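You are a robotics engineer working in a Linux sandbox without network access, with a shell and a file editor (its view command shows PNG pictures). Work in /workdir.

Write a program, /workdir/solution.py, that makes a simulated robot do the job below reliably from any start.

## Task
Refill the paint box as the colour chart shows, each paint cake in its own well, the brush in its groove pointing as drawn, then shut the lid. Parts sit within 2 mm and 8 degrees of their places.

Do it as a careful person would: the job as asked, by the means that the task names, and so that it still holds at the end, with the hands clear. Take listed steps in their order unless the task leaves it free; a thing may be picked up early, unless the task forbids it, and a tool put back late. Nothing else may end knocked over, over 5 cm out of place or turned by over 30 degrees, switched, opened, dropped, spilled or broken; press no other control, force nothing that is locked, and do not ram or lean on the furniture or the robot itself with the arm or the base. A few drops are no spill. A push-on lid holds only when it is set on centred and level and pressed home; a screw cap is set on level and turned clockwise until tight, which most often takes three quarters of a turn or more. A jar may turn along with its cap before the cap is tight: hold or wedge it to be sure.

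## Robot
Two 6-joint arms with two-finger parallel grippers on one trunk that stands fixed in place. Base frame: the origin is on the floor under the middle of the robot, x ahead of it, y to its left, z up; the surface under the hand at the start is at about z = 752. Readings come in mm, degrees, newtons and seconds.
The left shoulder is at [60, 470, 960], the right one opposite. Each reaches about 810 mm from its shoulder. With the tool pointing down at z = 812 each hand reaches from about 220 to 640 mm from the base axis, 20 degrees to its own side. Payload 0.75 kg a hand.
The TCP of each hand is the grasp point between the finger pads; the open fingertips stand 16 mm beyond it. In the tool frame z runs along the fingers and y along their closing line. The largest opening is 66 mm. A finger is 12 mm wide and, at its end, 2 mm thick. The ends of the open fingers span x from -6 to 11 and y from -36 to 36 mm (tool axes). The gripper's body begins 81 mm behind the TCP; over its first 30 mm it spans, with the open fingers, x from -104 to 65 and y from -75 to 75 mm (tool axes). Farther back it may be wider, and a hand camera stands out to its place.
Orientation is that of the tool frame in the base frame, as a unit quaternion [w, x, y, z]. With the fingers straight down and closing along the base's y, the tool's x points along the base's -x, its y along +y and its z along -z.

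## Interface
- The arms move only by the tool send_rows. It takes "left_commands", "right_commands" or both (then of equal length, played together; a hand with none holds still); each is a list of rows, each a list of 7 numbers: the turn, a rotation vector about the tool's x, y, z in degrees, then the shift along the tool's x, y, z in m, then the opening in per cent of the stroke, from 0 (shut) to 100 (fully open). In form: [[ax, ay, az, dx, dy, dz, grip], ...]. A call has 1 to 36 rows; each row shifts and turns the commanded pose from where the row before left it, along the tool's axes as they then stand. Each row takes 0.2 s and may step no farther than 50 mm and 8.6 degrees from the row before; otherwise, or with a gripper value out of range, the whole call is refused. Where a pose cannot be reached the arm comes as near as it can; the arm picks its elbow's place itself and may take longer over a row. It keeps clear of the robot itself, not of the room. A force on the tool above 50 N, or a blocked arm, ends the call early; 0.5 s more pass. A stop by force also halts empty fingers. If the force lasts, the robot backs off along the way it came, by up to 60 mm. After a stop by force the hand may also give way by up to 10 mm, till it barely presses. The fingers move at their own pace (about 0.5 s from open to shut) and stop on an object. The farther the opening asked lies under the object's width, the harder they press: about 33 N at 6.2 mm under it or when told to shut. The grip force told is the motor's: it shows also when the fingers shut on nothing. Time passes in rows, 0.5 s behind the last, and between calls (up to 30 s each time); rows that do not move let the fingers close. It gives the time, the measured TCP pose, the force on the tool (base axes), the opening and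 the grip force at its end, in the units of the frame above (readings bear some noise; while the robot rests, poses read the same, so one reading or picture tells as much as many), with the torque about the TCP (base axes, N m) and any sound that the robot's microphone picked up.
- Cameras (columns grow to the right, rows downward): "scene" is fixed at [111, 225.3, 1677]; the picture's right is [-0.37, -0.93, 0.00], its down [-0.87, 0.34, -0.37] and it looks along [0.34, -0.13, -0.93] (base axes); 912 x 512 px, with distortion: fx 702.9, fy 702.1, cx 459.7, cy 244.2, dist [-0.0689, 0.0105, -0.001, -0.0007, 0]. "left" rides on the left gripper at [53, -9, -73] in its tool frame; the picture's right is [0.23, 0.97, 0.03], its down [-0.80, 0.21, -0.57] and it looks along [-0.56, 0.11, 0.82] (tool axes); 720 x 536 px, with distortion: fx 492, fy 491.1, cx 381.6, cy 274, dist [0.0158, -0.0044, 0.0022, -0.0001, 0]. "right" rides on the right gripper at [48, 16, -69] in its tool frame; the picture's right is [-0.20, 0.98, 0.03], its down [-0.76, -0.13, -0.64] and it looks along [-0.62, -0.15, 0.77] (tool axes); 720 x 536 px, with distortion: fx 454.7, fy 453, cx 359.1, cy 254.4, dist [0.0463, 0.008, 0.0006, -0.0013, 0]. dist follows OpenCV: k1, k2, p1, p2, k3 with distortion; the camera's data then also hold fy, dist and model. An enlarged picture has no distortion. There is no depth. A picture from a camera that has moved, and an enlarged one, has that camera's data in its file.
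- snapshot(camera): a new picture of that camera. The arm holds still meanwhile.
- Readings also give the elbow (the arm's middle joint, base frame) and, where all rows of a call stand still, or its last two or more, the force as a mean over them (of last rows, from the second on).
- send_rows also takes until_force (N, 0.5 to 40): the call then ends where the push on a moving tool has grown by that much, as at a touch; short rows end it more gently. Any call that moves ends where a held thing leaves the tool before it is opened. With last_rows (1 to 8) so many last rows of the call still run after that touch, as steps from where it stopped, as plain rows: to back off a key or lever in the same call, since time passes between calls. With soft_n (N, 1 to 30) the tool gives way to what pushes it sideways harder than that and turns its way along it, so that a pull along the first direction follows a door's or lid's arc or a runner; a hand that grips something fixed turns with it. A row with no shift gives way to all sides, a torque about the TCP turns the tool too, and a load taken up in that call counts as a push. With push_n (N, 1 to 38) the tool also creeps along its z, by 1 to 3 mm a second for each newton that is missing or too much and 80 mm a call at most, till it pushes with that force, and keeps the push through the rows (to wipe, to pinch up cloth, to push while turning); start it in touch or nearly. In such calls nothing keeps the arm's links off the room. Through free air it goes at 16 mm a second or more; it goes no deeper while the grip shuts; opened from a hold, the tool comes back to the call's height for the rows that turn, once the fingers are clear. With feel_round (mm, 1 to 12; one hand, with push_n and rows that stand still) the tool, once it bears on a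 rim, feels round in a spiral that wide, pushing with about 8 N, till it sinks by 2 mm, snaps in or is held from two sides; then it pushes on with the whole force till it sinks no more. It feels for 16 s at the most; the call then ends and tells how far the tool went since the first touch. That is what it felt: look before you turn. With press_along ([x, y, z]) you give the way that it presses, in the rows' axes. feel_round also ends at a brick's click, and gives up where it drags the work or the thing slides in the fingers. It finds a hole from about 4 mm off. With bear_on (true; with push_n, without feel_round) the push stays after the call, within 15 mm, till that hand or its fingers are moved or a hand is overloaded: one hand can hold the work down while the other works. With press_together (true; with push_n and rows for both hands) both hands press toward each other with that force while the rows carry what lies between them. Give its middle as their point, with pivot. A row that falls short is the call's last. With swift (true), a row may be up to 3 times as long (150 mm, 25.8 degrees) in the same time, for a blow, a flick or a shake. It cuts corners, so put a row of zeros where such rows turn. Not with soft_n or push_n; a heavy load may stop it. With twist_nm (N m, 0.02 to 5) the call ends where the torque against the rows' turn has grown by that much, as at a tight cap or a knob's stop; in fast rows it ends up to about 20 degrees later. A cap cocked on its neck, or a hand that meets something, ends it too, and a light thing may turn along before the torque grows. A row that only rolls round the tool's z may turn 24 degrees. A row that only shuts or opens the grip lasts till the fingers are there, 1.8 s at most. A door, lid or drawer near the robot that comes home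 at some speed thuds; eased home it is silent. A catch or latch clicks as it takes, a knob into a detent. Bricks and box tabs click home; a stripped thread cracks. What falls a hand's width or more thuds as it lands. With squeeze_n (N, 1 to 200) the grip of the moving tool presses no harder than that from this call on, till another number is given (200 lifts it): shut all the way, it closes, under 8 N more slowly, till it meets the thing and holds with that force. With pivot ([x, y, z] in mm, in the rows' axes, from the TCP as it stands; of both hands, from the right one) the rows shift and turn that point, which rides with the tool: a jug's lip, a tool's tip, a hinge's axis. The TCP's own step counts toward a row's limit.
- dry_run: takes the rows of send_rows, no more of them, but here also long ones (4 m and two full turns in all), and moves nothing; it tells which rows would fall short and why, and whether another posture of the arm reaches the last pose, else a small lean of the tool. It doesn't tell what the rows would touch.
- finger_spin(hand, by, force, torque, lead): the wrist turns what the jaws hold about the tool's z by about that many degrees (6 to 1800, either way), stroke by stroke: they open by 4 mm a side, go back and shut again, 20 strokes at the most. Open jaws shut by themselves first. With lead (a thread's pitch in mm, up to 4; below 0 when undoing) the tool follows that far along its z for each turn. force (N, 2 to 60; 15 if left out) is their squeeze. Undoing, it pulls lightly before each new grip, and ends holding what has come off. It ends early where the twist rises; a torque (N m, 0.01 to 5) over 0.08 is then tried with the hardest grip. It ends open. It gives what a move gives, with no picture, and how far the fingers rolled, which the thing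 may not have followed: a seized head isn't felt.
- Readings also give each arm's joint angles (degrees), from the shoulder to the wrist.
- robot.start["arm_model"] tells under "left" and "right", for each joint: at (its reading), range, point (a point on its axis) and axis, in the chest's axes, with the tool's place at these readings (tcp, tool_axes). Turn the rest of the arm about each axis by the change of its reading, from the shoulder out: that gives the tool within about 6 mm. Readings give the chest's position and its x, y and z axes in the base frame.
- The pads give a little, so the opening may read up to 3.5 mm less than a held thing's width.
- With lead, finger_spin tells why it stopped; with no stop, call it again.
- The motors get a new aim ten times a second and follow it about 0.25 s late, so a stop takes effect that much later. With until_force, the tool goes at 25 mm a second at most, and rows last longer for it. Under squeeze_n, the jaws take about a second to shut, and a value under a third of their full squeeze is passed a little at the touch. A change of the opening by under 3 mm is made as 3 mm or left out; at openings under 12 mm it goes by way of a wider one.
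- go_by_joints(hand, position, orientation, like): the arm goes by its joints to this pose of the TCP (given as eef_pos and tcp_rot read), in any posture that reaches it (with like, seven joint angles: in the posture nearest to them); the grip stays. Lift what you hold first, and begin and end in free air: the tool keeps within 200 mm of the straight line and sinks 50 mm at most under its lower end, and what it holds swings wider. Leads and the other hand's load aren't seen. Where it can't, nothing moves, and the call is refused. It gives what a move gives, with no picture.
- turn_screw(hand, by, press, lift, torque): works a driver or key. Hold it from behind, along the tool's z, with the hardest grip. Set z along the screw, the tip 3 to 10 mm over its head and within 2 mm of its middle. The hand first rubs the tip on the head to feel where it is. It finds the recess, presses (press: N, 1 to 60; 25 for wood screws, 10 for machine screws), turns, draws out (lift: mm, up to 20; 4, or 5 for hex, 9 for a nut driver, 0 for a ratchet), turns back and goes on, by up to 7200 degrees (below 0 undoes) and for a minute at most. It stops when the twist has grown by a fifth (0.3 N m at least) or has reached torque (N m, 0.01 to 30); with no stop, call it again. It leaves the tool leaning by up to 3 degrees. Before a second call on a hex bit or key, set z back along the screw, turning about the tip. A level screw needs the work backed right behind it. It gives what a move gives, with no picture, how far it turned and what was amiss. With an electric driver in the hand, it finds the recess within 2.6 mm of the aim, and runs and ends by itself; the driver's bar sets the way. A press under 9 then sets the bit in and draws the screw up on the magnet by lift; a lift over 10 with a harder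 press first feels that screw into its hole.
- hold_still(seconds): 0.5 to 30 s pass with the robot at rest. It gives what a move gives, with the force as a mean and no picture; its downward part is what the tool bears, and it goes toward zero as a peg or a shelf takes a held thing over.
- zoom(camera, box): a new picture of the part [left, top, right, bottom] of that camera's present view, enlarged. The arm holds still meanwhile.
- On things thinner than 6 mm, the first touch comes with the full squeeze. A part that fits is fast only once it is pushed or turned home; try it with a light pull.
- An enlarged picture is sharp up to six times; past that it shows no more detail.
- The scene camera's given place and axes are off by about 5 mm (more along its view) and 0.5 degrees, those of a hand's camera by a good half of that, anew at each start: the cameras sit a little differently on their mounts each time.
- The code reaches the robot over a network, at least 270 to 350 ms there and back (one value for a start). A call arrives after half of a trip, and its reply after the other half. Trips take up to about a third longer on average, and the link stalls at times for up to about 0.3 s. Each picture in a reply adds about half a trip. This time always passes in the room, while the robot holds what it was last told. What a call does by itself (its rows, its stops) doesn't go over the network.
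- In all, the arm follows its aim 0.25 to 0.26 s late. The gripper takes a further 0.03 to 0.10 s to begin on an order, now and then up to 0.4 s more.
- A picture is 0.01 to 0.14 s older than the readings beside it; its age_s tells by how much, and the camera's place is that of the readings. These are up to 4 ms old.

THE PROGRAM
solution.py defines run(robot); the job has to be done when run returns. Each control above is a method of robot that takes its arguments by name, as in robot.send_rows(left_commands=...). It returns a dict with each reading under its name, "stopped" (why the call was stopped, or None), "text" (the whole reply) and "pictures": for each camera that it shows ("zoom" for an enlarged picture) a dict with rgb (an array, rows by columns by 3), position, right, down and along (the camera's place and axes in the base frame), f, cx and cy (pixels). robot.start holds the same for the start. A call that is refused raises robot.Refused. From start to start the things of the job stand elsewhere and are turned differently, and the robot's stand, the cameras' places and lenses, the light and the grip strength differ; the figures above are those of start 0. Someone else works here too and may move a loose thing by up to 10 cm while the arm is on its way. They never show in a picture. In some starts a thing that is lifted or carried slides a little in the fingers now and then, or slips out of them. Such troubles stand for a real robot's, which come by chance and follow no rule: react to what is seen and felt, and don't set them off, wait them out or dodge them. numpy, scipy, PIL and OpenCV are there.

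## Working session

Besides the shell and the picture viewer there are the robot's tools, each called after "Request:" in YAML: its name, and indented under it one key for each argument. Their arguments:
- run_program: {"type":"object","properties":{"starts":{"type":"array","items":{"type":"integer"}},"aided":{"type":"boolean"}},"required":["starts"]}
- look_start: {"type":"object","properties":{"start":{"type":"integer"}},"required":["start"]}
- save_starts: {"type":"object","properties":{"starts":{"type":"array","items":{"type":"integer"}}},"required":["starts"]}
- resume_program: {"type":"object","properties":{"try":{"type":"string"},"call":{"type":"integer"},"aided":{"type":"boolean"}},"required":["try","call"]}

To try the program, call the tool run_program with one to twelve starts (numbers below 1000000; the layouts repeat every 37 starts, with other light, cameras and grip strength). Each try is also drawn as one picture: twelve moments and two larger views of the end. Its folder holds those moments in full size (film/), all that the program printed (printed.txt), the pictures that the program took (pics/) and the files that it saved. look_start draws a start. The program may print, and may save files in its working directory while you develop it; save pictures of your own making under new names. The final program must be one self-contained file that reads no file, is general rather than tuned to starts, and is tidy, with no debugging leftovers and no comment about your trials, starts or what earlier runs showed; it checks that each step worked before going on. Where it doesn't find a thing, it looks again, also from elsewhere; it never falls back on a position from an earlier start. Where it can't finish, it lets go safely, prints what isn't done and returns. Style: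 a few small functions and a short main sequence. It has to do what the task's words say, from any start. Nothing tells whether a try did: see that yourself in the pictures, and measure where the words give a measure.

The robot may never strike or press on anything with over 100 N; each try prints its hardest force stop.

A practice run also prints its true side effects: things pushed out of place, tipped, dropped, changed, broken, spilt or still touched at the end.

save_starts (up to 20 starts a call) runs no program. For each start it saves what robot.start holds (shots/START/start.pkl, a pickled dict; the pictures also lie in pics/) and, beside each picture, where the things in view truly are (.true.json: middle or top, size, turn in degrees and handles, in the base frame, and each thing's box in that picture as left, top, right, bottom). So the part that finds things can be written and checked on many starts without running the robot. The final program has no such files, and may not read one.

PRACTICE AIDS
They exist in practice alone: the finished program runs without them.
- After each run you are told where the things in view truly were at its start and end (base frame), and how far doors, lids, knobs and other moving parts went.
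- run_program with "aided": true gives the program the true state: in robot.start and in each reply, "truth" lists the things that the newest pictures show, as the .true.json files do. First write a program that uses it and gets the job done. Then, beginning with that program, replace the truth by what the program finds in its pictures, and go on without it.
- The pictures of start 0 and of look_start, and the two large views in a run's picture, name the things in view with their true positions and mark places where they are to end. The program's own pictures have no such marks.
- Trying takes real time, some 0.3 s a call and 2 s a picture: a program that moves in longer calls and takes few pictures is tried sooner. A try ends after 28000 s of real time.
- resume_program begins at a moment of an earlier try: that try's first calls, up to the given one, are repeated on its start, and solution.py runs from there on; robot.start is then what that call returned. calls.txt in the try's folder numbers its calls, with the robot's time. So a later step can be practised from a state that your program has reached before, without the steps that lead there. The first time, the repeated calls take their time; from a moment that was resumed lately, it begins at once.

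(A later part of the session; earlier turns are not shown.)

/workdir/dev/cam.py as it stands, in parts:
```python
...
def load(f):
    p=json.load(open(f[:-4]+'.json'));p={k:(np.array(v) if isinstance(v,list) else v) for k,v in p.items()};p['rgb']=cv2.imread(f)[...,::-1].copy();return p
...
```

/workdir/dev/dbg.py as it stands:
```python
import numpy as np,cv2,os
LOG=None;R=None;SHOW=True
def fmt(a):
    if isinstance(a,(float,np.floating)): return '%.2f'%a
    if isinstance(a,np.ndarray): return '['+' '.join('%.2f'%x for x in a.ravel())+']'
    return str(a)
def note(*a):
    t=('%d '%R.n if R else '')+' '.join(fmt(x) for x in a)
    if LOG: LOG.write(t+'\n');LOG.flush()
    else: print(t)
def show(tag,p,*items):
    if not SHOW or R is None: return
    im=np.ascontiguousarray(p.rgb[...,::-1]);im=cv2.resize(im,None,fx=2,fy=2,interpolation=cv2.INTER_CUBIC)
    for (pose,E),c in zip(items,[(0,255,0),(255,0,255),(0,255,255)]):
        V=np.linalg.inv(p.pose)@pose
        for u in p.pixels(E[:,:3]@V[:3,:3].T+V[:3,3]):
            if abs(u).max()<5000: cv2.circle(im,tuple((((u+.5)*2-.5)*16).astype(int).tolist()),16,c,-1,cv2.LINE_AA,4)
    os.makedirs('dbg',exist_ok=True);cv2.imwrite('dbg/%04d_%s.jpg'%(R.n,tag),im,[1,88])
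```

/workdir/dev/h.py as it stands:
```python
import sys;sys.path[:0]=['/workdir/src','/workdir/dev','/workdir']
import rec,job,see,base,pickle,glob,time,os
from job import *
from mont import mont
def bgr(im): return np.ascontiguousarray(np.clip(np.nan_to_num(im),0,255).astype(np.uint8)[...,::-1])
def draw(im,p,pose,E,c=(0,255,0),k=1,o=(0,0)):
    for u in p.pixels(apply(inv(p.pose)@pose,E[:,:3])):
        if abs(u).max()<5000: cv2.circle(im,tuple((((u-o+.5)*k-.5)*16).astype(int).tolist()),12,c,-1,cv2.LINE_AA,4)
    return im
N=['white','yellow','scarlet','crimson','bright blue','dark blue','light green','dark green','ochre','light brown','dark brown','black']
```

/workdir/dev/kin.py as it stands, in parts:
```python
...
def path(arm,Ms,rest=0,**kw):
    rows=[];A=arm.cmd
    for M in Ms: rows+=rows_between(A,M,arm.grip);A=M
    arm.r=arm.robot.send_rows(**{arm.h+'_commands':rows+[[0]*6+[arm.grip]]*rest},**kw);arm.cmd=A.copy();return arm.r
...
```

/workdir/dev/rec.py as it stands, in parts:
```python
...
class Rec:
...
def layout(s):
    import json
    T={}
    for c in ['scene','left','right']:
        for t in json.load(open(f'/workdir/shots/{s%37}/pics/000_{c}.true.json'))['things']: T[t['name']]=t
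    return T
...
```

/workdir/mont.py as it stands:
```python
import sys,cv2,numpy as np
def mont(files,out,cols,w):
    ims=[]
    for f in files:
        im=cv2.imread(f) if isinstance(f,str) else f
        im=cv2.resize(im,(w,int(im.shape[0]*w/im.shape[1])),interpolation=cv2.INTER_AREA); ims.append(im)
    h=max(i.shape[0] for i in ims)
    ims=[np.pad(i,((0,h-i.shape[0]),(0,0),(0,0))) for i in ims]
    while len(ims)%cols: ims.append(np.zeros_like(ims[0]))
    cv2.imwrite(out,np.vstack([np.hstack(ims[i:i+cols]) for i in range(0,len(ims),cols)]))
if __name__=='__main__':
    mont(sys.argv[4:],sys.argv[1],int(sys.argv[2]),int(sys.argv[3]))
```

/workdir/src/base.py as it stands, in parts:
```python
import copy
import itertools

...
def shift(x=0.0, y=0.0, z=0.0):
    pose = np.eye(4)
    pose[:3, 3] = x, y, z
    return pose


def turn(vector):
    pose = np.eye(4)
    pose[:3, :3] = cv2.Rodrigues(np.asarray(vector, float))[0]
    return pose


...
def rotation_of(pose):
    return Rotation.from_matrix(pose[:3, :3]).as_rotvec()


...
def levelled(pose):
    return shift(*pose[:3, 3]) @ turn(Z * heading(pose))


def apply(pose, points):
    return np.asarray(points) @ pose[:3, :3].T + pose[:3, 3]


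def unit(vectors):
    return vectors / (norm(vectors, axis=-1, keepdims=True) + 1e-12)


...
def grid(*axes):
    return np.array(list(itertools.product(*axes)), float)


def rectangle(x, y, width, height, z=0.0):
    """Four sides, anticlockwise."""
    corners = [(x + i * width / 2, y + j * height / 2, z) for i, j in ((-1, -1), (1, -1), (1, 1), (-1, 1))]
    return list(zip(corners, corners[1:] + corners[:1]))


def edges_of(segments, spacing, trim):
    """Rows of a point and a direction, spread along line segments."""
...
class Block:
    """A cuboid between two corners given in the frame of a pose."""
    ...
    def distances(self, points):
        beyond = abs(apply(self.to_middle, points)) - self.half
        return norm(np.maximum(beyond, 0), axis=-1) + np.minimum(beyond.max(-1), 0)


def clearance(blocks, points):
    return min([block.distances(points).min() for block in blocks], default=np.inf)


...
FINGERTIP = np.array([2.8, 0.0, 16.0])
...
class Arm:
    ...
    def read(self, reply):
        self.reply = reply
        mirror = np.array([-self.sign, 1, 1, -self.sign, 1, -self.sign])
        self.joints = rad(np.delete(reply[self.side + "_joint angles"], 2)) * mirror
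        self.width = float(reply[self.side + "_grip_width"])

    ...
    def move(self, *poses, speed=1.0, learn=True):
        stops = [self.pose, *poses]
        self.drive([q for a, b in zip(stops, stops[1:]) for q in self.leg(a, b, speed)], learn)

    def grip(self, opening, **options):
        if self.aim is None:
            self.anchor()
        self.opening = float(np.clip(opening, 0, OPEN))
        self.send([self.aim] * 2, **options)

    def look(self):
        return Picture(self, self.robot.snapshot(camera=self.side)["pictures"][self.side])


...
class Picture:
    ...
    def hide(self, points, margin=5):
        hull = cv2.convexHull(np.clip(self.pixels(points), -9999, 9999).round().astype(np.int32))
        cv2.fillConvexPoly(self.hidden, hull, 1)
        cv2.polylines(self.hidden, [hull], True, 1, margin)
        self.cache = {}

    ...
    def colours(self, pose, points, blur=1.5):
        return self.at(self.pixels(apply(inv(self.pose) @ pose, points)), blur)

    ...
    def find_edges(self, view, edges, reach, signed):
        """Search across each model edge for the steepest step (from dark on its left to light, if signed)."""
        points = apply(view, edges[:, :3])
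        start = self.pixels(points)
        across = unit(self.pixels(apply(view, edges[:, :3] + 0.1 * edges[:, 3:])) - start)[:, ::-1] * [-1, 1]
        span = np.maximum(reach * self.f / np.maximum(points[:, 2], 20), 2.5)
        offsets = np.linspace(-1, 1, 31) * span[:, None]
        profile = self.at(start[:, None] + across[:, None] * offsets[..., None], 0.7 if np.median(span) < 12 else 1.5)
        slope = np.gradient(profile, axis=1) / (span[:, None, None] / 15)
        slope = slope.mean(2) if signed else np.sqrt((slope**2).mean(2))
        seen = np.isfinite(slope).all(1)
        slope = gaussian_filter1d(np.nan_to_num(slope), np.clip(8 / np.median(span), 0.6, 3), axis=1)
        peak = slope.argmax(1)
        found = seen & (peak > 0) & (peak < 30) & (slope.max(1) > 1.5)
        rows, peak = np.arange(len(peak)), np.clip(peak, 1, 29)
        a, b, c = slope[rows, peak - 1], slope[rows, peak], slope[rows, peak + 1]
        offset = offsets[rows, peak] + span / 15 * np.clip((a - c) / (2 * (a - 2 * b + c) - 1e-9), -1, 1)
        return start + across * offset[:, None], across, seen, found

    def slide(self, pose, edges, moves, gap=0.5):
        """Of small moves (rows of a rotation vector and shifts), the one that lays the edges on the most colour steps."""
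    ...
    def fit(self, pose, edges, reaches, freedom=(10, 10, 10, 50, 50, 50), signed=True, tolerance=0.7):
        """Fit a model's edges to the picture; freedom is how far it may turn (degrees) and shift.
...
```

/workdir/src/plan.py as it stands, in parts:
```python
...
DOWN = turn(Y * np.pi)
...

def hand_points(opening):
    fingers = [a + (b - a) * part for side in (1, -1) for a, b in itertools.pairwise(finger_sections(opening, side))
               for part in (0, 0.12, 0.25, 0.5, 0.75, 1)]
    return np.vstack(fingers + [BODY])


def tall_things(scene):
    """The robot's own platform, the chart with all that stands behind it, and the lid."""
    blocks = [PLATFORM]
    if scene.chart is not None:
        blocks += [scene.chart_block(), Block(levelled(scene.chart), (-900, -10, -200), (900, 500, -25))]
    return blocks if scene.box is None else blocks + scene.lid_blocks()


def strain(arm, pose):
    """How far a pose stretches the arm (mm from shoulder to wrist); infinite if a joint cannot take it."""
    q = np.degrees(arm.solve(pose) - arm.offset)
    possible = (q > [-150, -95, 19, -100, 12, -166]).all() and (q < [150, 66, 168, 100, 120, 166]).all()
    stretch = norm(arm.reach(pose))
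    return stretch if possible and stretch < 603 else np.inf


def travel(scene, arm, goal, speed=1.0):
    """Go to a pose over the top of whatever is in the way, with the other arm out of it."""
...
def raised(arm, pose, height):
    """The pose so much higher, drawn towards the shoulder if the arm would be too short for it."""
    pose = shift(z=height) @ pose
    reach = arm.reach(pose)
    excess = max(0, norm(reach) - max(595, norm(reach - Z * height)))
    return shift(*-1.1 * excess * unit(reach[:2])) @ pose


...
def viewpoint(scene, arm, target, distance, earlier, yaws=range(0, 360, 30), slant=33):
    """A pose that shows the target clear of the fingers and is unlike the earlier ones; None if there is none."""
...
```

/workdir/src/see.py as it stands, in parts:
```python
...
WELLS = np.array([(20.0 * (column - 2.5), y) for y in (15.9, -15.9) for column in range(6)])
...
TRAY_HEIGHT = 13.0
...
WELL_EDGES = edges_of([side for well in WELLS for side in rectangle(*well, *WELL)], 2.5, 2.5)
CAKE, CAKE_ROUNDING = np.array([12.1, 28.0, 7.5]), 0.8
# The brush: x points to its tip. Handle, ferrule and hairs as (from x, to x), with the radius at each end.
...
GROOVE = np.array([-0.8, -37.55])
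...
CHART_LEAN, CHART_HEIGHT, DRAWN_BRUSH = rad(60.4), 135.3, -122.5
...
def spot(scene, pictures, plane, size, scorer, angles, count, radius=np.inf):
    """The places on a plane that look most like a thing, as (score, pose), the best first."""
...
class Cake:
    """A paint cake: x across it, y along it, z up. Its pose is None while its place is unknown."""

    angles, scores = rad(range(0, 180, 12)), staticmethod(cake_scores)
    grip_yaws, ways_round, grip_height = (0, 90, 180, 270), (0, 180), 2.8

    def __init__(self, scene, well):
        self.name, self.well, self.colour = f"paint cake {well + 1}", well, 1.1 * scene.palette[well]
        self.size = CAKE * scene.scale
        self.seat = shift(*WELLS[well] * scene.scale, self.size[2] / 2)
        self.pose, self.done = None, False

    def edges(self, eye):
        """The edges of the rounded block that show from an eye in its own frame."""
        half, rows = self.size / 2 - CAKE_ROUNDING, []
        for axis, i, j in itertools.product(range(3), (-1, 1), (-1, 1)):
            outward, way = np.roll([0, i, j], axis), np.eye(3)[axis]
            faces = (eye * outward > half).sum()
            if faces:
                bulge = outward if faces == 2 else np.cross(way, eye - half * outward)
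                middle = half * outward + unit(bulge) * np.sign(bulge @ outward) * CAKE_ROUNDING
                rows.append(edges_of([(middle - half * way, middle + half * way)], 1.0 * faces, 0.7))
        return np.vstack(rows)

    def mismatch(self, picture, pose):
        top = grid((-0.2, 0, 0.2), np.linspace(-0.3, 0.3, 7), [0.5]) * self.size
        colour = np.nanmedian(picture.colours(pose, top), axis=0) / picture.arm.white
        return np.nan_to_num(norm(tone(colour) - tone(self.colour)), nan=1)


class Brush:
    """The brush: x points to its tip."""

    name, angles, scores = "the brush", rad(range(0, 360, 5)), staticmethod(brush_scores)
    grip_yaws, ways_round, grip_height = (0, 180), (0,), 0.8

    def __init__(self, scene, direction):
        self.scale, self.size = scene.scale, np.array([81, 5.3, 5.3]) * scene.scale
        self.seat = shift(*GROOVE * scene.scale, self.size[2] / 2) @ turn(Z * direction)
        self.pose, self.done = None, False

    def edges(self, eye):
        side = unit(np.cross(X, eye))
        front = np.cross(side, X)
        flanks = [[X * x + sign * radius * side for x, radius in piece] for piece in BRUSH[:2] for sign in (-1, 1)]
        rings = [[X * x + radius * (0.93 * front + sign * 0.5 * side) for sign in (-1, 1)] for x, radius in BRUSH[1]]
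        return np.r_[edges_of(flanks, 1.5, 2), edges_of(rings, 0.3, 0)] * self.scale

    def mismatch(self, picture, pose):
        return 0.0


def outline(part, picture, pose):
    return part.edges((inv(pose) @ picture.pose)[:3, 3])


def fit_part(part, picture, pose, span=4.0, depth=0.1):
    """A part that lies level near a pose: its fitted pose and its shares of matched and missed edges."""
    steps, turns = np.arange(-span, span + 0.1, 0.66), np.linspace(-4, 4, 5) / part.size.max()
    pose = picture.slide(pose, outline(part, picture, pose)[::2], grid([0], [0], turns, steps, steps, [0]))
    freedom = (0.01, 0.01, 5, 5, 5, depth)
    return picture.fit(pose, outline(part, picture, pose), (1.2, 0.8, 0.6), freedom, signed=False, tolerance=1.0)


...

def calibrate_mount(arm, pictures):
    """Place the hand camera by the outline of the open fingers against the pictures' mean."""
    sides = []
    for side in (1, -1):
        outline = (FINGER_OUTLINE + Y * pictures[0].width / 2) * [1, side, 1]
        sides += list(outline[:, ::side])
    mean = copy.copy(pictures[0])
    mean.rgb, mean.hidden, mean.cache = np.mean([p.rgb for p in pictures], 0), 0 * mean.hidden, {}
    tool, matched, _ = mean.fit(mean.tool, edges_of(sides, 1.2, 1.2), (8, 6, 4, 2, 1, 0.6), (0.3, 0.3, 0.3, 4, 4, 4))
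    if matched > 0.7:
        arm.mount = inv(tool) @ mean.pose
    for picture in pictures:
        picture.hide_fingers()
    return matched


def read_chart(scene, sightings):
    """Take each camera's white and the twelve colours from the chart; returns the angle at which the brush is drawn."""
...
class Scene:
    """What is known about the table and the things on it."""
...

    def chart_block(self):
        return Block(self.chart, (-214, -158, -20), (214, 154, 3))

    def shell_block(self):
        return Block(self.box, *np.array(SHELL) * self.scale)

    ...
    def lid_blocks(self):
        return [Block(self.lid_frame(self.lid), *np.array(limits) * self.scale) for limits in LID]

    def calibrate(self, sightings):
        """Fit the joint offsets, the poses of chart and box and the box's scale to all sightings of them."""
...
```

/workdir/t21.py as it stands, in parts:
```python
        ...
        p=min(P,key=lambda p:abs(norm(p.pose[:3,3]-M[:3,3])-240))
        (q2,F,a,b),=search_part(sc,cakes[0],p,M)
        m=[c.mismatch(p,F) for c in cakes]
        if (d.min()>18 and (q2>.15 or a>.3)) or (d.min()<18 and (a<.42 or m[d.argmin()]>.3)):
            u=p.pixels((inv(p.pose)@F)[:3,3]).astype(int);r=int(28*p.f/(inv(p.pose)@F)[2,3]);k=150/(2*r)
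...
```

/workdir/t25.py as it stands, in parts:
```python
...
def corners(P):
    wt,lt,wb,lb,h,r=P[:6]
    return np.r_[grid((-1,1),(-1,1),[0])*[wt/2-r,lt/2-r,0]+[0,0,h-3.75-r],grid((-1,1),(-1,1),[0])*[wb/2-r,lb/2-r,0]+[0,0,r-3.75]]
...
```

```bash
cd /workdir && python - <<'E'
s=open('src/see.py').read()
s=s.replace("np.array([12.1, 28.0, 7.5]), 0.8","np.array([11.55, 27.0, 7.4]), 1.0")
a=s.index('def fit_part');b=s.index('def calibrate_mount')
s=s[:a]+'''def fit_part(part, picture, pose, span):
    """A part that lies level within a span of a pose: its fitted pose and its shares of matched and missed edges."""
    steps, turns = np.arange(-span, span + 0.1, 0.8), np.linspace(-4, 4, 5) / part.size.max()
    pose = picture.slide(pose, outline(part, picture, pose)[::2], grid([0], [0], turns, steps, steps, [0]))
    freedom = (0.01, 0.01, 5, 5, 5, 3)
    return picture.fit(pose, outline(part, picture, pose), (1.3, 1.0, 0.8, 0.6), freedom, signed=False, tolerance=1.0)


def search_part(scene, part, picture, near):
    """The best fit of a part of this kind within a few centimetres of a pose."""
    window = (part.size.max() + 90,) * 2
    places = spot(scene, [picture], levelled(near), window, part.scores, part.angles, 2, 25)
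    return max((fit_part(part, picture, pose, 11) for pose in [near] + [pose for _, pose in places]), key=lambda fit: fit[1])


'''+s[b:]
open('src/see.py','w').write(s)
s=open('src/base.py').read()
s=s.replace("(slope.max(1) > 1.5)","(slope.max(1) > 2)")
open('src/base.py','w').write(s)
s=open('t21.py').read()
s=s.replace("(q2,F,a,b),=search_part(sc,cakes[0],p,M)","F,a,b=search_part(sc,cakes[0],p,M);q2=q;d=norm((C-F[:3,3])[:,:2],axis=1);A.append((a,d.min()<18))").replace("ims=[]","ims=[];A=[]").replace("(q2>.15 or a>.3)","a>.3").replace("a<.42 or m[d.argmin()]>.3","a<.62 or m[d.argmin()]>.3")
s+="print(np.histogram([a for a,r in A if r],np.arange(0,1.01,.1))[0],np.histogram([a for a,r in A if not r],np.arange(0,1.01,.1))[0],time.time()-t0)"
open('t21.py','w').write(s)
E
export OMP_NUM_THREADS=1; python t21.py | grep -v brush
```

```text
[ 0  0  0  0  0  7 17 23 42 15] [0 4 4 4 1 0 0 0 0 0] 4.2433388233184814
```

View /workdir/v/a.png

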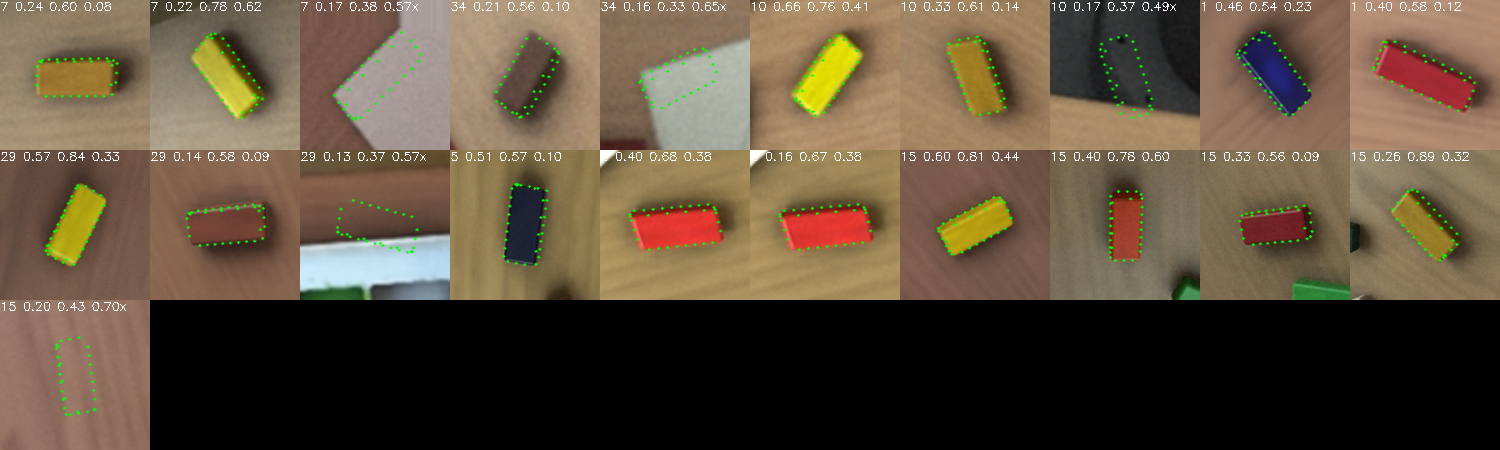

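```bash
cd /workdir && cat > t26.py <<'E'
import sys;sys.path.insert(0,'dev')
from h import *
if not os.path.exists('v/col2.pkl'):
  OUT={}
  for s in (7,34,10,1,29,33,5,15):
    sc=pickle.load(open(f'v/scene{s}.pkl','rb'));t=rec.layout(s);C=np.array([t[n+' paint cake']['centre'] for n in N])
    read_chart(sc,[x for x in sc.sightings if x[0]=='chart']);cake=Cake(sc,0);O=[]
    for p in sc.pictures+sc.near:
        for i,c in enumerate(C):
            M=shift(*c[:2],sc.table+4)@turn(Z*rad(t[N[i]+' paint cake']['yaw']))
            if np.isnan(p.colours(M,grid((-22,0,22),(-22,0,22),[0]))).any() or unit(p.pose[:3,3]-M[:3,3])[2]<.9: continue
            F,a,b=fit_part(cake,p,M,11)
            if a>.55: O.append((i,np.nanmedian(p.colours(F,grid((-0.2, 0, 0.2), np.linspace(-0.3, 0.3, 7), [0.5])*cake.size),0)/p.arm.white))
        p.cache={}
    OUT[s]=(O,sc.palette)
  pickle.dump(OUT,open('v/col2.pkl','wb'))
OUT=pickle.load(open('v/col2.pkl','rb'))
def mk(e,k,pen):
    def tone(c): l=np.log(c+e);return l-k*l.mean(-1,keepdims=True)
    g=np.r_[0,.005,.01,.02,.04,.07,.12]
    return lambda c,P:(((tone(c)-tone(((1.05*P[:,None])**2.2+g[:,None])**(1/2.2)))**2).sum(2)+pen*g).min(1)
for e,k,pen in [(.12,.7,100),(.12,.7,.3),(.12,.5,.3),(.12,.5,1),(.12,.7,1),(.05,.6,1),(.2,.6,.3)]:
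    f=mk(e,k,pen);txt=[]
    for s,(O,P) in OUT.items():
        C=[(i,f(c,P)) for i,c in O]
        txt.append('%.3f(%d,%d)'%min((a[j]+b[i]-a[i]-b[j],i,j) for i,a in C for j,b in C if i<j)+'%d/%.2f'%(sum(a.argmin()!=i for i,a in C),max(a[i] for i,a in C)))
    print(e,k,pen,' '.join(txt))
print([len(o) for o,_ in OUT.values()])
E
export OMP_NUM_THREADS=1; python t26.py | grep -v brush
```

```text
0.12 0.7 100 0.050(5,11)1/0.10 0.023(5,11)0/0.08 0.054(5,11)1/0.18 0.046(5,11)3/0.28 0.100(4,5)1/0.11 0.044(5,11)2/0.08 0.064(5,11)3/0.15 0.027(5,11)9/0.20
0.12 0.7 0.3 0.049(5,11)1/0.10 0.023(5,11)2/0.08 0.053(5,11)1/0.18 0.031(5,11)3/0.28 0.079(2,3)0/0.11 0.038(5,11)3/0.08 0.057(5,11)2/0.08 0.016(5,11)0/0.04
0.12 0.5 0.3 0.050(5,11)1/0.10 0.022(5,11)3/0.08 0.053(5,11)0/0.19 0.027(5,11)3/0.28 0.068(2,3)0/0.13 0.036(5,11)3/0.08 0.054(5,11)3/0.08 0.010(9,10)2/0.07
0.12 0.5 1 0.050(5,11)1/0.10 0.027(5,11)1/0.08 0.054(5,11)0/0.19 0.030(5,11)1/0.28 0.085(2,3)0/0.13 0.038(5,11)3/0.08 0.060(5,11)1/0.09 0.017(9,10)1/0.07
0.12 0.7 1 0.050(5,11)1/0.10 0.025(5,11)0/0.08 0.054(5,11)1/0.18 0.039(5,11)3/0.28 0.098(2,3)0/0.11 0.042(5,11)2/0.08 0.063(5,11)0/0.08 0.024(5,11)1/0.04
0.05 0.6 1 0.077(5,11)1/0.14 0.037(5,11)0/0.23 0.086(5,11)1/0.47 0.045(5,11)3/0.71 0.110(2,3)0/0.15 0.064(5,11)3/0.11 0.086(5,11)0/0.12 0.029(9,10)1/0.06
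0.2 0.6 0.3 0.033(5,11)1/0.07 0.017(5,11)1/0.06 0.035(5,11)0/0.10 0.022(5,11)1/0.17 0.057(2,3)0/0.09 0.024(5,11)3/0.06 0.040(5,11)3/0.06 0.011(5,11)1/0.04
[21, 41, 27, 26, 23, 37, 28, 61]
```

```bash
cd /workdir && python - <<'E'
s=open('src/plan.py').read()
s=s.replace("def hand_points(opening):","@functools.cache\ndef hand_points(opening):")
s+='''

Way = collections.namedtuple("Way", "cost arm pose hold span")


def awkwardness(arm, tool, opening, tall, low):
    """A cost for coming down on a pose near the end of the arm's reach or close to other things."""
    stretch = max(strain(arm, tool @ turn(Z * rad(roll))) for roll in (-7, 7))
    if stretch == np.inf:
        return np.inf
    points = apply(tool, np.r_[hand_points(round(opening)), np.linspace(arm.mount[:3, 3], FINGERTIP, 12)])
    room = min(clearance(tall, points + grid([0], [0], (0, 15, 30, 50, 80))[:, None]), clearance(low, points) + 3)
    return np.inf if room < 2.5 else (max(0, stretch - 570) / 15) ** 2 + (max(0, 11 - room) / 3) ** 2


def ways_to_hold(scene, part, pose, leans=(0,), skews=(0,)):
    """The best way of each kind (arm, span, tilt) to hold a part at a pose.

    A way has the part's pose, turned or leant as the fingers would have it, and the tool's pose relative to that.
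    """
    tall, low, ways = tall_things(scene), [], {}
    if pose[2, 3] < scene.box[2, 3]:
        low = [scene.shell_block()] + [Block(other.pose, -other.size / 2, other.size / 2) for other in scene.loose()
                                       if other is not part and norm(other.pose[:3, 3] - pose[:3, 3]) < 80]
    for arm, (yaw, span, cost), tilt in itertools.product(scene.arms, part.grips, rad(part.tilts)):
        height = part.grip_height - part.size[2] / 2 + 4.9 * abs(np.sin(tilt))
        hold = turn(Z * rad(yaw)) @ shift(z=height) @ turn(Y * tilt) @ DOWN @ shift(*-FINGERTIP)
        best = Way(np.inf, arm, pose, hold, span)
        for lean, skew, flip in itertools.product(leans, skews if span < 20 else (0,), part.ways_round):
            posed = pose @ turn(Z * rad(flip + skew)) @ turn(apply(turn(Z * rad(yaw)), X) * rad(lean))
            total = cost + (tilt / rad(30)) ** 2 + (lean / 7) ** 2 + (skew / 12) ** 2
            if total < best.cost:
                total += awkwardness(arm, posed @ hold, span + 14, tall, low)
                best = Way(total, arm, posed, hold, span) if total < best.cost else best
        ways[arm, yaw, tilt] = best
    return ways


def cheapest(takes, puts):
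    return min(((takes[kind].cost + puts[kind].cost, takes[kind], puts[kind]) for kind in takes), key=lambda pair: pair[0])


def free_spots(scene, part):
    """Places on the table where a part can be put down, those that both arms reach best first."""
    ground = shift(z=scene.table + part.size[2] / 2 - scene.chart[2, 3]) @ levelled(scene.chart)
    spots = apply(ground, grid(range(-280, 331, 15), range(-265, -124, 15), [0]))
    blocks = [scene.shell_block()] + [Block(other.pose, -other.size / 2, other.size / 2) for other in scene.loose() if other is not part]
    room = np.min([block.distances(spots + Z * height) - margin for things, height, margin in
                   ((blocks, 0, 18), (tall_things(scene), 80, 40)) for block in things], axis=0)
    spots = spots[room > part.size.max() / 2]
    spots, chosen = spots[np.argsort(np.max([norm(spots - arm.shoulder, axis=1) for arm in scene.arms], axis=0))], []
    for spot in spots:
        if all(norm(spot - other) > 40 for other in chosen):
            chosen.append(spot)
    return chosen


def plan_carry(scene, part):
    """(cost, way to take, way to put, whether into the box): straight there, or to a spot from which that is easier."""
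    takes = ways_to_hold(scene, part, part.pose, skews=(0, -14, 14, -28, 28))
    puts = ways_to_hold(scene, part, scene.box @ part.seat, leans=(0, -4, 4, -8, 8))
    plans = [(*cheapest(takes, puts), True)]
    for index, spot in enumerate(free_spots(scene, part)):
        if min(plan[0] for plan in plans) < 3 + 0.5 * index:
            break
        for yaw in range(0, 360 // len(part.ways_round), 30):
            between = ways_to_hold(scene, part, shift(*spot) @ turn(Z * rad(yaw)))
            cost, take, put = cheapest(takes, between)
            plans.append((2 + 0.5 * cost + cheapest(between, puts)[0], take, put, False))
    return min(plans, key=lambda plan: plan[0])
'''
open('src/plan.py','w').write(s)
s=open('src/base.py').read()
s=s.replace("import copy\nimport itertools","import collections\nimport copy\nimport functools\nimport itertools")
open('src/base.py','w').write(s)
s=open('src/see.py').read()
s=s.replace("grip_yaws, ways_round, grip_height = (0, 90, 180, 270), (0, 180), 2.8","tilts, ways_round, grip_height = (-40, -32, -22, -11, 0, 11, 22, 32), (0, 180), 2.8")
s=s.replace("grip_yaws, ways_round, grip_height = (0, 180), (0,), 0.8","tilts, ways_round, grip_height = (-40, -32, -22, -11, 0, 11, 22, 32), (0,), 0.8")
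s=s.replace('''        self.seat = shift(*WELLS[well]''','''        self.grips = [(0, self.size[1], 0.0), (90, self.size[0], 0.6)]
        self.seat = shift(*WELLS[well]''')
s=s.replace('''        self.seat = shift(*GROOVE''','''        self.grips = [(0, self.size[1], 0.0), (180, self.size[1], 0.0)]
        self.seat = shift(*GROOVE''')
s=s.replace('''    def chart_block(self):''','''    def loose(self):
        return [part for part in self.parts if part.pose is not None and not part.done]

    def chart_block(self):''')
open('src/see.py','w').write(s)
E
cat >> dev/h.py <<'E'
def truescene(s):
    class R: start=pickle.load(open(f'/workdir/shots/{s}/start.pkl','rb'))
    sc=Scene(R);t=rec.layout(s);b=t['watercolour paint box'];c=t['colour chart']
    sc.scale=b['size'][0]/142;sc.table=b['foot_top_z'][0];sc.palette=np.ones((12,3))
    sc.box=shift(*b['centre'][:2],sc.table+13*sc.scale)@turn(Z*rad(b['yaw']-180))@shift(y=5.5*sc.scale)
    sc.chart=shift(*c['centre'][:2],sc.table+135.3)@turn(Z*rad(c['yaw']))@turn(X*CHART_LEAN)
    sc.parts=[Cake(sc,i) for i in range(12)]+[Brush(sc,np.pi)]
    for p,n in zip(sc.parts,[n+' paint cake' for n in N]+['pocket paintbrush']):
        if n in t: p.pose=shift(*t[n]['centre'][:2],sc.table+p.size[2]/2)@turn(Z*rad(t[n]['yaw']))
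    return sc
E
cat > t27.py <<'E'
import sys;sys.path.insert(0,'dev')
from h import *
for s in map(int,sys.argv[1:]):
    try: sc=truescene(s)
    except KeyError as e: print(s,e);continue
    t0=time.time();txt=[]
    for p in sorted(sc.loose(),key=lambda p:(p is sc.parts[-1],-p.pose[1,3])):
        c,a,b,d=plan_carry(sc,p);p.done=True
        txt.append('%.1f%s%s%s'%(c,a.arm.side[0] if d else a.arm.side[0].upper(),'w'*(8<a.span<20),'b'*(p is sc.parts[-1])))
    print(s,' '.join(txt),'%.0fs'%(time.time()-t0),flush=True)
E
sed -i "s/'w'\*(8<a.span<20)/'w'*int(8<a.span<20)/" t27.py
export OMP_NUM_THREADS=1; (timeout 550 python t27.py $(seq 0 2 36) > v/p0.txt &  timeout 550 python t27.py $(seq 1 2 36) > v/p1.txt; wait); sort -n v/p0.txt v/p1.txt
```

```text
0 1.8l 0.0l 1.7lw 2.4lw 1.6l 2.3lw 3.7R 3.2R 3.2R 2.1R 2.0R 3.2R 0.0lb 3s
1 4.8L 1.5lw 0.0l 0.3l 0.0l 3.7L 1.1l 1.5lw 2.5R 2.3l 3.2R 3.2R 0.0lb 3s
2 7.7Lw 3.6lw 3.4lw 0.4l 1.2lw 3.2lw 6.3Rw 1.5lw 3.2lw 2.0R 3.3R 2.0R 0.0lb 6s
3 1.2lw 1.5lw 1.1l 1.1r 3.2R 1.0r 2.0R 1.5r 5.0Rw 2.0R 3.2R 3.9Rw 0.3lb 4s
4 1.1l 0.5l 1.2lw 1.2lw 0.0l 1.2lw 1.5lw 3.5lw 0.0l 3.4lw 1.5lw 4.4R 0.3lb 2s
5 0.3l 3.6R 2.4R 2.8R 3.6R 3.5lw 2.4R 3.7R 3.6R 3.6R 2.4R 2.4R 0.0lb 4s
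6 4.0Rw 0.3l 0.0l 2.3lw 1.5lw 1.5lw 2.9r 3.2R 2.3lw 3.2R 2.0R 2.0R 0.0lb 3s
7 1.2rw 2.0r 3.4R 0.0r 0.0r 0.1r 0.4r 1.2rw 1.2rw 4.0rw 3.2rw 0.3r 0.0lb 4s
8 3.9lw 1.3lw 0.0l 2.8l 1.5lw 1.2l 3.2R 2.0R 2.3lw 2.0R 3.2R 2.0R 0.3lb 3s
9 6.2Rw 1.5lw 3.6R 2.4R 3.6R 3.1Rw 3.6R 2.6l 2.4R 2.4R 2.4R 3.6R 0.0lb 6s
10 'colour chart'
11 0.0l 1.2lw 0.0l 0.3l 1.2lw 0.0l 1.1l 3.2R 2.1R 2.3lw 2.3lw 3.2R 0.0lb 2s
12 0.7l 3.1R 4.3Rw 2.5l 4.0R 3.6R 3.5R 3.5R 1.1r 3.6R 3.5R 1.4r 0.0lb 5s
13 1.5lw 0.0l 1.2lw 1.5lw 1.6lw 3.3R 2.4lw 2.0R 3.2R 2.4r 2.0R 2.8r 0.0lb 2s
14 'colour chart'
15 2.3lw 0.0l 1.2lw 0.0l 0.3l 1.3lw 1.7lw 2.3lw 3.5lw 2.4R 3.2R 2.4R 0.0lb 3s
16 'colour chart'
17 0.4l 4.1lw 0.3l 1.6lw 0.1l 3.8L 3.2R 3.2R 3.2R 2.0R 2.0R 2.0R 0.0lb 4s
18 0.0l 0.3l 0.0l 1.3lw 1.2lw 1.2lw 3.5lw 1.3lw 1.8l 2.0R 2.6l 2.3lw 3.6lb 2s
19 0.0l 0.0l 1.5lw 0.3l 1.5lw 0.1l 2.8lw 1.2l 2.3lw 3.2R 3.2R 3.2R 3.2lb 2s
20 infl 3.9L 0.0l 0.0l 2.3l 1.2lw 0.0l 0.0l 4.3R 2.4lw 1.9lw 3.8R 0.0lb 5s
21 0.0l 0.0l 1.2lw 1.2lw 0.0l 0.3l 0.3l 3.2lw 2.7lw 3.2R 2.6lw 2.7lw 0.3lb 2s
22 2.9lw 2.0lw 3.5lw 1.2l 1.1l 1.2lw 0.3l 3.3R 2.3lw 1.1l 2.0R 2.8l 0.0lb 2s
23 0.0l 1.2lw 2.3r 0.3l 2.3lw 0.3l 3.2R 3.2R 3.2R 2.3l 3.2R 3.3R 0.0lb 3s
24 8.9Rw 8.3Rw 9.7Rw 7.9Rw 7.3R 2.1lw 3.7Rw 3.1R 3.1R 3.1R 3.1R 3.1R 0.0lb 13s
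25 0.3r 0.3l 0.0r 0.3r 1.2rw 3.8Rw 3.8R 3.8rw 1.1r 1.8rw 0.3r 0.0lb 3s
26 0.0l 1.2lw 2.5lw 1.5lw 2.6l 1.1l 3.2R 2.0R 2.0R 2.0R 3.2R 4.1R 1.1lb 3s
27 0.9l 1.5lw 0.3l 2.5lw 1.5lw 2.3lw 3.2R 2.0R 2.0R 3.2R 2.0R 3.2R 0.0lb 3s
28 1.9lw 0.0l 1.5lw 2.5R 1.5lw 3.5R 3.5R 3.2R 2.1R 2.0R 2.0R 2.5r 0.0lb 3s
29 1.2lw 0.0l 1.2lw 1.2lw 0.0l 1.8l 0.3l 1.1l 5.0L 7.2Rw 3.3lw 3.7R 1.1lb 4s
30 6.4Rw 1.2lw 1.3lw 1.2lw 0.3l 1.2lw 2.1lw 0.0l 2.4lw 1.7lw 2.3lw 3.3R 0.0lb 4s
31 1.2lw 1.2lw 1.2l 0.3l 2.4R 4.6Rw 1.4l 3.5R 2.4R 3.7R 3.5R 2.4R inflb 8s
32 0.0l 0.3l 2.8lw 1.5lw 3.2R 2.0R 2.0R 2.0R 3.8Rw 3.2R 2.0R 3.2R 0.3lb 3s
33 5.4lw 1.1r 0.3r 1.4rw 3.6rw 2.6r 2.9rw 5.1Rw 3.8rw 2.1r 4.4R 0.3r 0.0lb 5s
34 1.1l 1.3lw 1.2lw 1.2lw 0.0l 0.0l 1.2lw 3.3lw 1.2lw 1.2lw 0.6l 0.3l 0.1lb 2s
35 1.5lw 0.3r 3.2R 1.7lw 1.1r 3.2R 0.3r 3.2R 2.2R 1.8rw 2.7Rw 2.0R 0.0lb 3s
36 0.2l 0.0l 1.2lw 1.2lw 0.0l 0.0l 1.5lw 2.3lw 0.1l 1.5lw 3.2R 2.3lw 0.3lb 2s
```

```bash
cd /workdir && python - <<'E'
s=open('src/job.py').read()
s=s[:s.index('def run(robot)')]
s=s.replace('''    scene.calibrate(chart_sightings(scene, scene.pictures, True))
    scene.table''','''    sightings = chart_sightings(scene, scene.pictures, True)
    scene.calibrate(sightings)
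    brush_direction = read_chart(scene, sightings)
    scene.table''')
s=s.replace("    scene.fits = fits\n","")
s=s.replace('''    scene.residual = scene.calibrate(sightings)
    scene.sightings = sightings
    scene.table = scene.box[2, 3] - TRAY_HEIGHT * scene.scale
''','''    residual = scene.calibrate(sightings)
    note("survey", residual, scene.scale)
    scene.table = scene.box[2, 3] - TRAY_HEIGHT * scene.scale
    scene.parts = [Cake(scene, well) for well in range(12)] + [Brush(scene, brush_direction)]
''')
s+='''def close_up(scene, place, pictures):
    """A picture of a place from near and above: one of these if there is one, else a new one, which joins them."""
    for picture in pictures[::-1]:
        sight = picture.pose[:3, 3] - place[:3, 3]
        in_view = np.isfinite(picture.colours(place, grid((-25, 0, 25), (-25, 0, 25), [0]))).all()
        line = place[:3, 3] + np.linspace(0, sight, 40)
        if in_view and norm(sight) < 300 and unit(sight)[2] > 0.9 and clearance(scene.lid_blocks(), line) > 15:
            return picture
    arms = sorted(scene.arms, key=lambda arm: norm(arm.shoulder - place[:3, 3]) - 120 * (arm is scene.busy))
    for slant, arm in itertools.product((14, 28, 45), arms):
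        pose = viewpoint(scene, arm, place[:3, 3], 230, [], slant=slant)
        if pose is not None:
            travel(scene, arm, pose)
            pictures.append(arm.look())
            return pictures[-1]
    return None


def find_parts(scene, parts, pictures):
    """Find parts of one kind on the table and tell by their colours which is which."""
    kind, found = parts[0], []
    known = [Block(other.pose, -other.size / 2, other.size / 2) for other in scene.loose()]
    plane = shift(z=scene.table + kind.size[2] / 2 - scene.chart[2, 3]) @ levelled(scene.chart) @ shift(30, -180)
    places = spot(scene, pictures, plane, (1000, 330), kind.scores, kind.angles, 25)
    places = [place for score, place in places if score > 0.05 and clearance(known, place[:3, 3]) > 10]
    for place in places[:len(parts) + 6]:
        if len(found) < len(parts) and all(norm((place - pose)[:3, 3]) > 10 for pose, _ in found):
            picture = close_up(scene, place, pictures)
            if picture is not None:
                pose, matched, _ = search_part(scene, kind, picture, place)
                note("candidate", pose[:3, 3], matched, stands_out(kind, picture, pose))
                if matched > 0.45 and stands_out(kind, picture, pose) > 0.1 and all(norm((pose - other)[:3, 3]) > 10 for other, _ in found):
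                    found.append((pose, [part.mismatch(picture, pose) ** 2 for part in parts]))
    if found:
        for row, column in zip(*linear_sum_assignment([costs for _, costs in found])):
            parts[column].pose = found[row][0]
            note("found", parts[column].name, found[row][0][:3, 3], found[row][1][column])
'''
open('src/look.py','w').write(s)
s=open('src/see.py').read()
s=s.replace('''def fit_part(''','''def stands_out(part, picture, pose):
    """How much a part's colour differs from that of most of its surroundings."""
    inside = np.nanmedian(picture.colours(pose, grid((-0.3, -0.2, -0.1), (-0.1, 0, 0.1), [0.5]) * part.size), axis=0)
    around = picture.colours(pose, edges_of(rectangle(0, 0, *part.size[:2] + 10), 3, 0)[:, :3])
    return np.nanpercentile(norm(np.log((around + 20) / (inside + 20)), axis=1), 25)


def fit_part(''')
open('src/see.py','w').write(s)
E
cat > src/job.py <<'E'
from look import *

# ---------------------------------------------------------------- handling

HOVER = 110
SQUEEZE = 12


class Lost(Trouble):
    """A part is not where it was thought to be."""


def error_of(pose):
    return np.r_[pose[:3, 3], np.degrees(rotation_of(pose))]


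def settle(arm, goal, point, tolerance, tries=4):
    """Move to a pose, and again while a frame that rides with the tool is off by more than its tolerance."""
    for _ in range(tries):
        arm.move(goal, speed=0.4)
        miss = error_of(inv(goal @ point) @ arm.pose @ point)
        note("   settle", miss)
        if (abs(miss[:3]) < tolerance).all():
            break


def track(scene, part, picture, span):
    """Bring a lying part's pose up to date."""
    pose, matched, missed = search_part(scene, part, picture, part.pose) if span > 11 else fit_part(part, picture, part.pose, span)
    pose = min((pose @ turn(Z * rad(flip)) for flip in part.ways_round), key=lambda other: norm(other - part.pose))
    note("  track", error_of(inv(part.pose) @ pose)[[0, 1, 2, 5]], matched, missed, part.mismatch(picture, pose), 'h', pose[2,3]-scene.table-part.size[2]/2)
    show("track", picture, (pose, outline(part, picture, pose)))
    if matched < 0.35:
        raise Lost(f"{part.name} is not where it was")
    part.pose = pose


def take(scene, part, way):
    """Pick a part up; returns its pose in the tool's frame."""
    arm, grasp = way.arm, inv(part.pose) @ way.pose @ way.hold
    arm.opening = way.span + 16
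    travel(scene, arm, raised(arm, part.pose @ grasp, HOVER))
    for span, height in ((25, 30), (5, 10)):
        track(scene, part, arm.look(), span)
        arm.move(raised(arm, part.pose @ grasp, height), speed=0.6)
    track(scene, part, arm.look(), 3)
    settle(arm, part.pose @ grasp, inv(grasp), (1.5, 1.5, 0.7))
    picture = arm.look()
    track(scene, part, picture, 2)
    lying = inv(picture.tool) @ part.pose
    held = shift(*(lying[:3, 3] - inv(way.hold)[:3, 3]) * [1, 0, 1]) @ inv(way.hold)
    arm.grip(0, squeeze_n=SQUEEZE)
    note("  shut", arm.width, way.span, error_of(way.hold @ held))
    arm.move(raised(arm, arm.pose, 40), speed=0.5)
    return in_hand(part, arm.look(), held)


def in_hand(part, picture, held):
    """Where a part sits between the fingers."""
    frame = shift(*held[:3, 3])
    relative = inv(frame) @ held
    edges = outline(part, picture, picture.tool @ held)
    edges = np.c_[apply(relative, edges[:, :3]), apply(relative, edges[:, 3:])]
    pose, matched, missed = picture.fit(picture.tool @ frame, edges, (1.3, 1.0, 0.8, 0.6), (0.5, 1.5, 1, 1, 0.5, 0.7), signed=False, tolerance=1.0)
    new = inv(picture.tool) @ pose @ relative
    note("  held", error_of(inv(held) @ new), matched, missed, picture.width)
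    show("held", picture, (pose, edges))
    return new


def track_box(scene, picture, span):
    edges = WELL_EDGES * scene.scale
    box, matched, missed = picture.fit(scene.box, edges, (span, 2, 1, 0.6), (1, 1, 5, 20, 20, 20))
    note("  box", error_of(inv(scene.box) @ box), matched, missed)
    scene.box = box


def look_past(arm, part, held):
    picture = arm.look()
    picture.hide(Block(inv(arm.mount) @ held, -part.size / 2, part.size / 2).corners)
    return picture


def insert(scene, part, way, held, aside=(0, 0), gap=1.5, dip=0):
    arm, seat = way.arm, inv(scene.box) @ way.pose
    lowest = Block(seat, -part.size / 2, part.size / 2).corners[:, 2].min()
    seat = shift(*aside, gap - lowest) @ seat
    travel(scene, arm, raised(arm, scene.box @ seat @ inv(held), HOVER))
    for height in (30, 8):
        track_box(scene, look_past(arm, part, held), 4)
        arm.move(raised(arm, scene.box @ seat @ inv(held), height), speed=0.6)
    upright = held @ inv(turn(rotation_of(seat)))
    for _ in range(6):
        picture = look_past(arm, part, held)
        track_box(scene, picture, 2)
        miss = error_of(inv(scene.box @ shift(*seat[:3, 3])) @ picture.tool @ upright)
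        note("  miss", miss)
        show("box", picture, (scene.box, WELL_EDGES * scene.scale), (picture.tool @ held, outline(part, picture, picture.tool @ held)))
        if (abs(miss) < (0.35, 0.5, 1.2, 9, 9, 1.2)).all():
            break
        settle(arm, scene.box @ seat @ inv(held), upright, (0.3, 0.45, 1.0), 6)
    if dip:
        arm.move(shift(z=-dip) @ arm.pose, speed=0.3)
    arm.grip(arm.width + 6)
    arm.look()
    arm.move(raised(arm, arm.pose, 35), speed=0.5)
    show("after", arm.look())


def put_down(scene, part, way, held):
    arm, goal = way.arm, way.pose @ inv(held)
    travel(scene, arm, raised(arm, goal, 40))
    arm.move(shift(z=1) @ goal, speed=0.4)
    part.pose = levelled(arm.pose @ held)
    arm.grip(arm.width + 12)
    arm.move(raised(arm, arm.pose, 40), speed=0.6)


def run(robot):
    scene = Scene(robot)
    survey(scene)
    find_parts(scene, scene.parts[12:], scene.pictures)
    find_parts(scene, scene.parts[:12], scene.pictures)
    return scene
E
cat > dev/run.py <<'E'
import sys,os,pickle,time,traceback,copy,glob
import rec,dbg,job,numpy as np
from job import *
N=['white','yellow','scarlet','crimson','bright blue','dark blue','light green','dark green','ochre','light brown','dark brown','black']
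NAMES=[n+' paint cake' for n in N]+['pocket paintbrush']
def begin(robot):
    R=rec.Rec(robot);dbg.R=R;dbg.LOG=open('log.txt','w');return R
def save(sc,tag):
    keep=[(a.robot,a.reply) for a in sc.arms];P=getattr(sc,'pictures',[]);sc.pictures=[];rb=getattr(sc,'robot',None);sc.robot=None
    for a in sc.arms: a.robot=a.reply=None
    pickle.dump(sc,open(f'scene_{tag}.pkl','wb'));sc.pictures=P;sc.robot=rb
    for a,(r,q) in zip(sc.arms,keep): a.robot,a.reply=r,q
    dbg.note('SAVED',tag)
def load(R,f):
    sc=pickle.load(open('/workdir/runs/'+f,'rb'));sc.robot=R
    for a in sc.arms:
        a.robot=R
        if a.side+'_joint angles' in R.start: a.read(R.start)
        else: a.read(R.hold_still(seconds=0.5))
    return sc
def truth(R):
    return {t['name']:t for t in R.last.get('truth',[])}
def seated(R,sc,i):
    T=truth(R);b=T.get('watercolour paint box');c=T.get(NAMES[i])
    if not(b and c): return 'unseen'
    B=shift(*b['centre'][:2],b['foot_top_z'][0])@turn(Z*rad(b['yaw']-180))@shift(y=5.5*sc.scale)
    return dbg.fmt(apply(inv(B),c['centre'])-[*sc.parts[i].seat[:2,3],0])+' yaw %d tilt %d box %s %d'%((c['yaw']-b['yaw']+90)%180-90,c['tilt'],b['centre'],b['yaw'])
E
cat > solution.py <<'E'
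import sys;sys.path[:0]=['/workdir/src','/workdir/dev']
from run import *
def run(robot):
    R=begin(robot);sc=job.run(R);R.hold_still(seconds=.5);save(sc,'found')
    part=min(sc.parts[:12],key=lambda p:plan_carry(sc,p)[0]);c,a,b,d=plan_carry(sc,part)
    note(part.name,c,d)
    held=take(sc,part,a);insert(sc,part,b,held);print(seated(R,sc,part.well))
E
sed -i 's/^import rec,job,see,base/import rec,job,see,base,dbg/' dev/h.py
```

```text
(no output)
```

Request:
run_program:
  starts: [34]
  aided: true

```text
start 34: the program ran to its end; ended at 224 s after 100 calls; force stops 0; side effects: none; picture: runs/015_start34/film.png
truly, at the start (base frame, mm): watercolour paint box middle [363.0, 312.0, 761.0], turned 89.0 degrees; light green paint cake middle [391.0, 100.0, 756.0], turned 55.0 degrees; white paint cake middle [379.0, 177.0, 756.0], turned -98.0 degrees; dark green paint cake middle [435.0, 189.0, 756.0], turned 19.0 degrees; yellow paint cake middle [365.0, 9.0, 756.0], turned -124.0 degrees; ochre paint cake middle [463.0, 101.0, 756.0], turned 74.0 degrees; scarlet paint cake middle [287.0, 163.0, 756.0], turned 111.0 degrees; light brown paint cake middle [402.0, -33.0, 756.0], turned 171.0 degrees; crimson paint cake middle [415.0, 40.0, 756.0], turned -161.0 degrees; dark brown paint cake middle [503.0, 71.0, 756.0], turned -52.0 degrees; bright blue paint cake middle [350.0, 142.0, 756.0], turned 94.0 degrees; black paint cake middle [358.0, -56.0, 756.0], turned -30.0 degrees; dark blue paint cake middle [305.0, 75.0, 756.0], turned -135.0 degrees; pocket paintbrush middle [253.0, 472.0, 755.0], turned 138.0 degrees; paint box lid middle [436.0, 311.0, 808.0], turned to 122.0 degrees (shut 0.0, open 122.0); colour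 chart middle [538.0, 339.0, 888.0], turned -80.0 degrees
truly, at the end (base frame, mm): watercolour paint box middle [363.0, 312.0, 761.0], turned 89.0 degrees; light green paint cake middle [351.0, 362.0, 764.0], turned -88.0 degrees; white paint cake middle [379.0, 177.0, 756.0], turned -98.0 degrees; dark green paint cake middle [435.0, 189.0, 756.0], turned 19.0 degrees; yellow paint cake middle [365.0, 9.0, 756.0], turned -124.0 degrees; ochre paint cake middle [463.0, 101.0, 756.0], turned 74.0 degrees; scarlet paint cake middle [287.0, 163.0, 756.0], turned 111.0 degrees; light brown paint cake middle [402.0, -33.0, 756.0], turned 171.0 degrees; crimson paint cake middle [415.0, 40.0, 756.0], turned -161.0 degrees; bright blue paint cake middle [350.0, 142.0, 756.0], turned 94.0 degrees; black paint cake middle [358.0, -56.0, 756.0], turned -30.0 degrees; dark blue paint cake middle [305.0, 75.0, 756.0], turned -135.0 degrees; pocket paintbrush middle [253.0, 472.0, 755.0], turned 138.0 degrees; paint box lid middle [436.0, 311.0, 808.0], turned to 122.0 degrees (shut 0.0, open 122.0); colour chart middle [538.0, 339.0, 888.0], turned -80.0 degrees; felt pen middle [549.0, 589.0, 760.0], turned -83.0 degrees
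truly, parts that move: paint box lid turns from 0 (shut) to 122 (open) degrees: 122 at the start, 122 to 122 on the way, 122 at the end
[0.46 -2.42 11.00] yaw 3 tilt 0 box [363.0, 312.0, 761.0] 89
```

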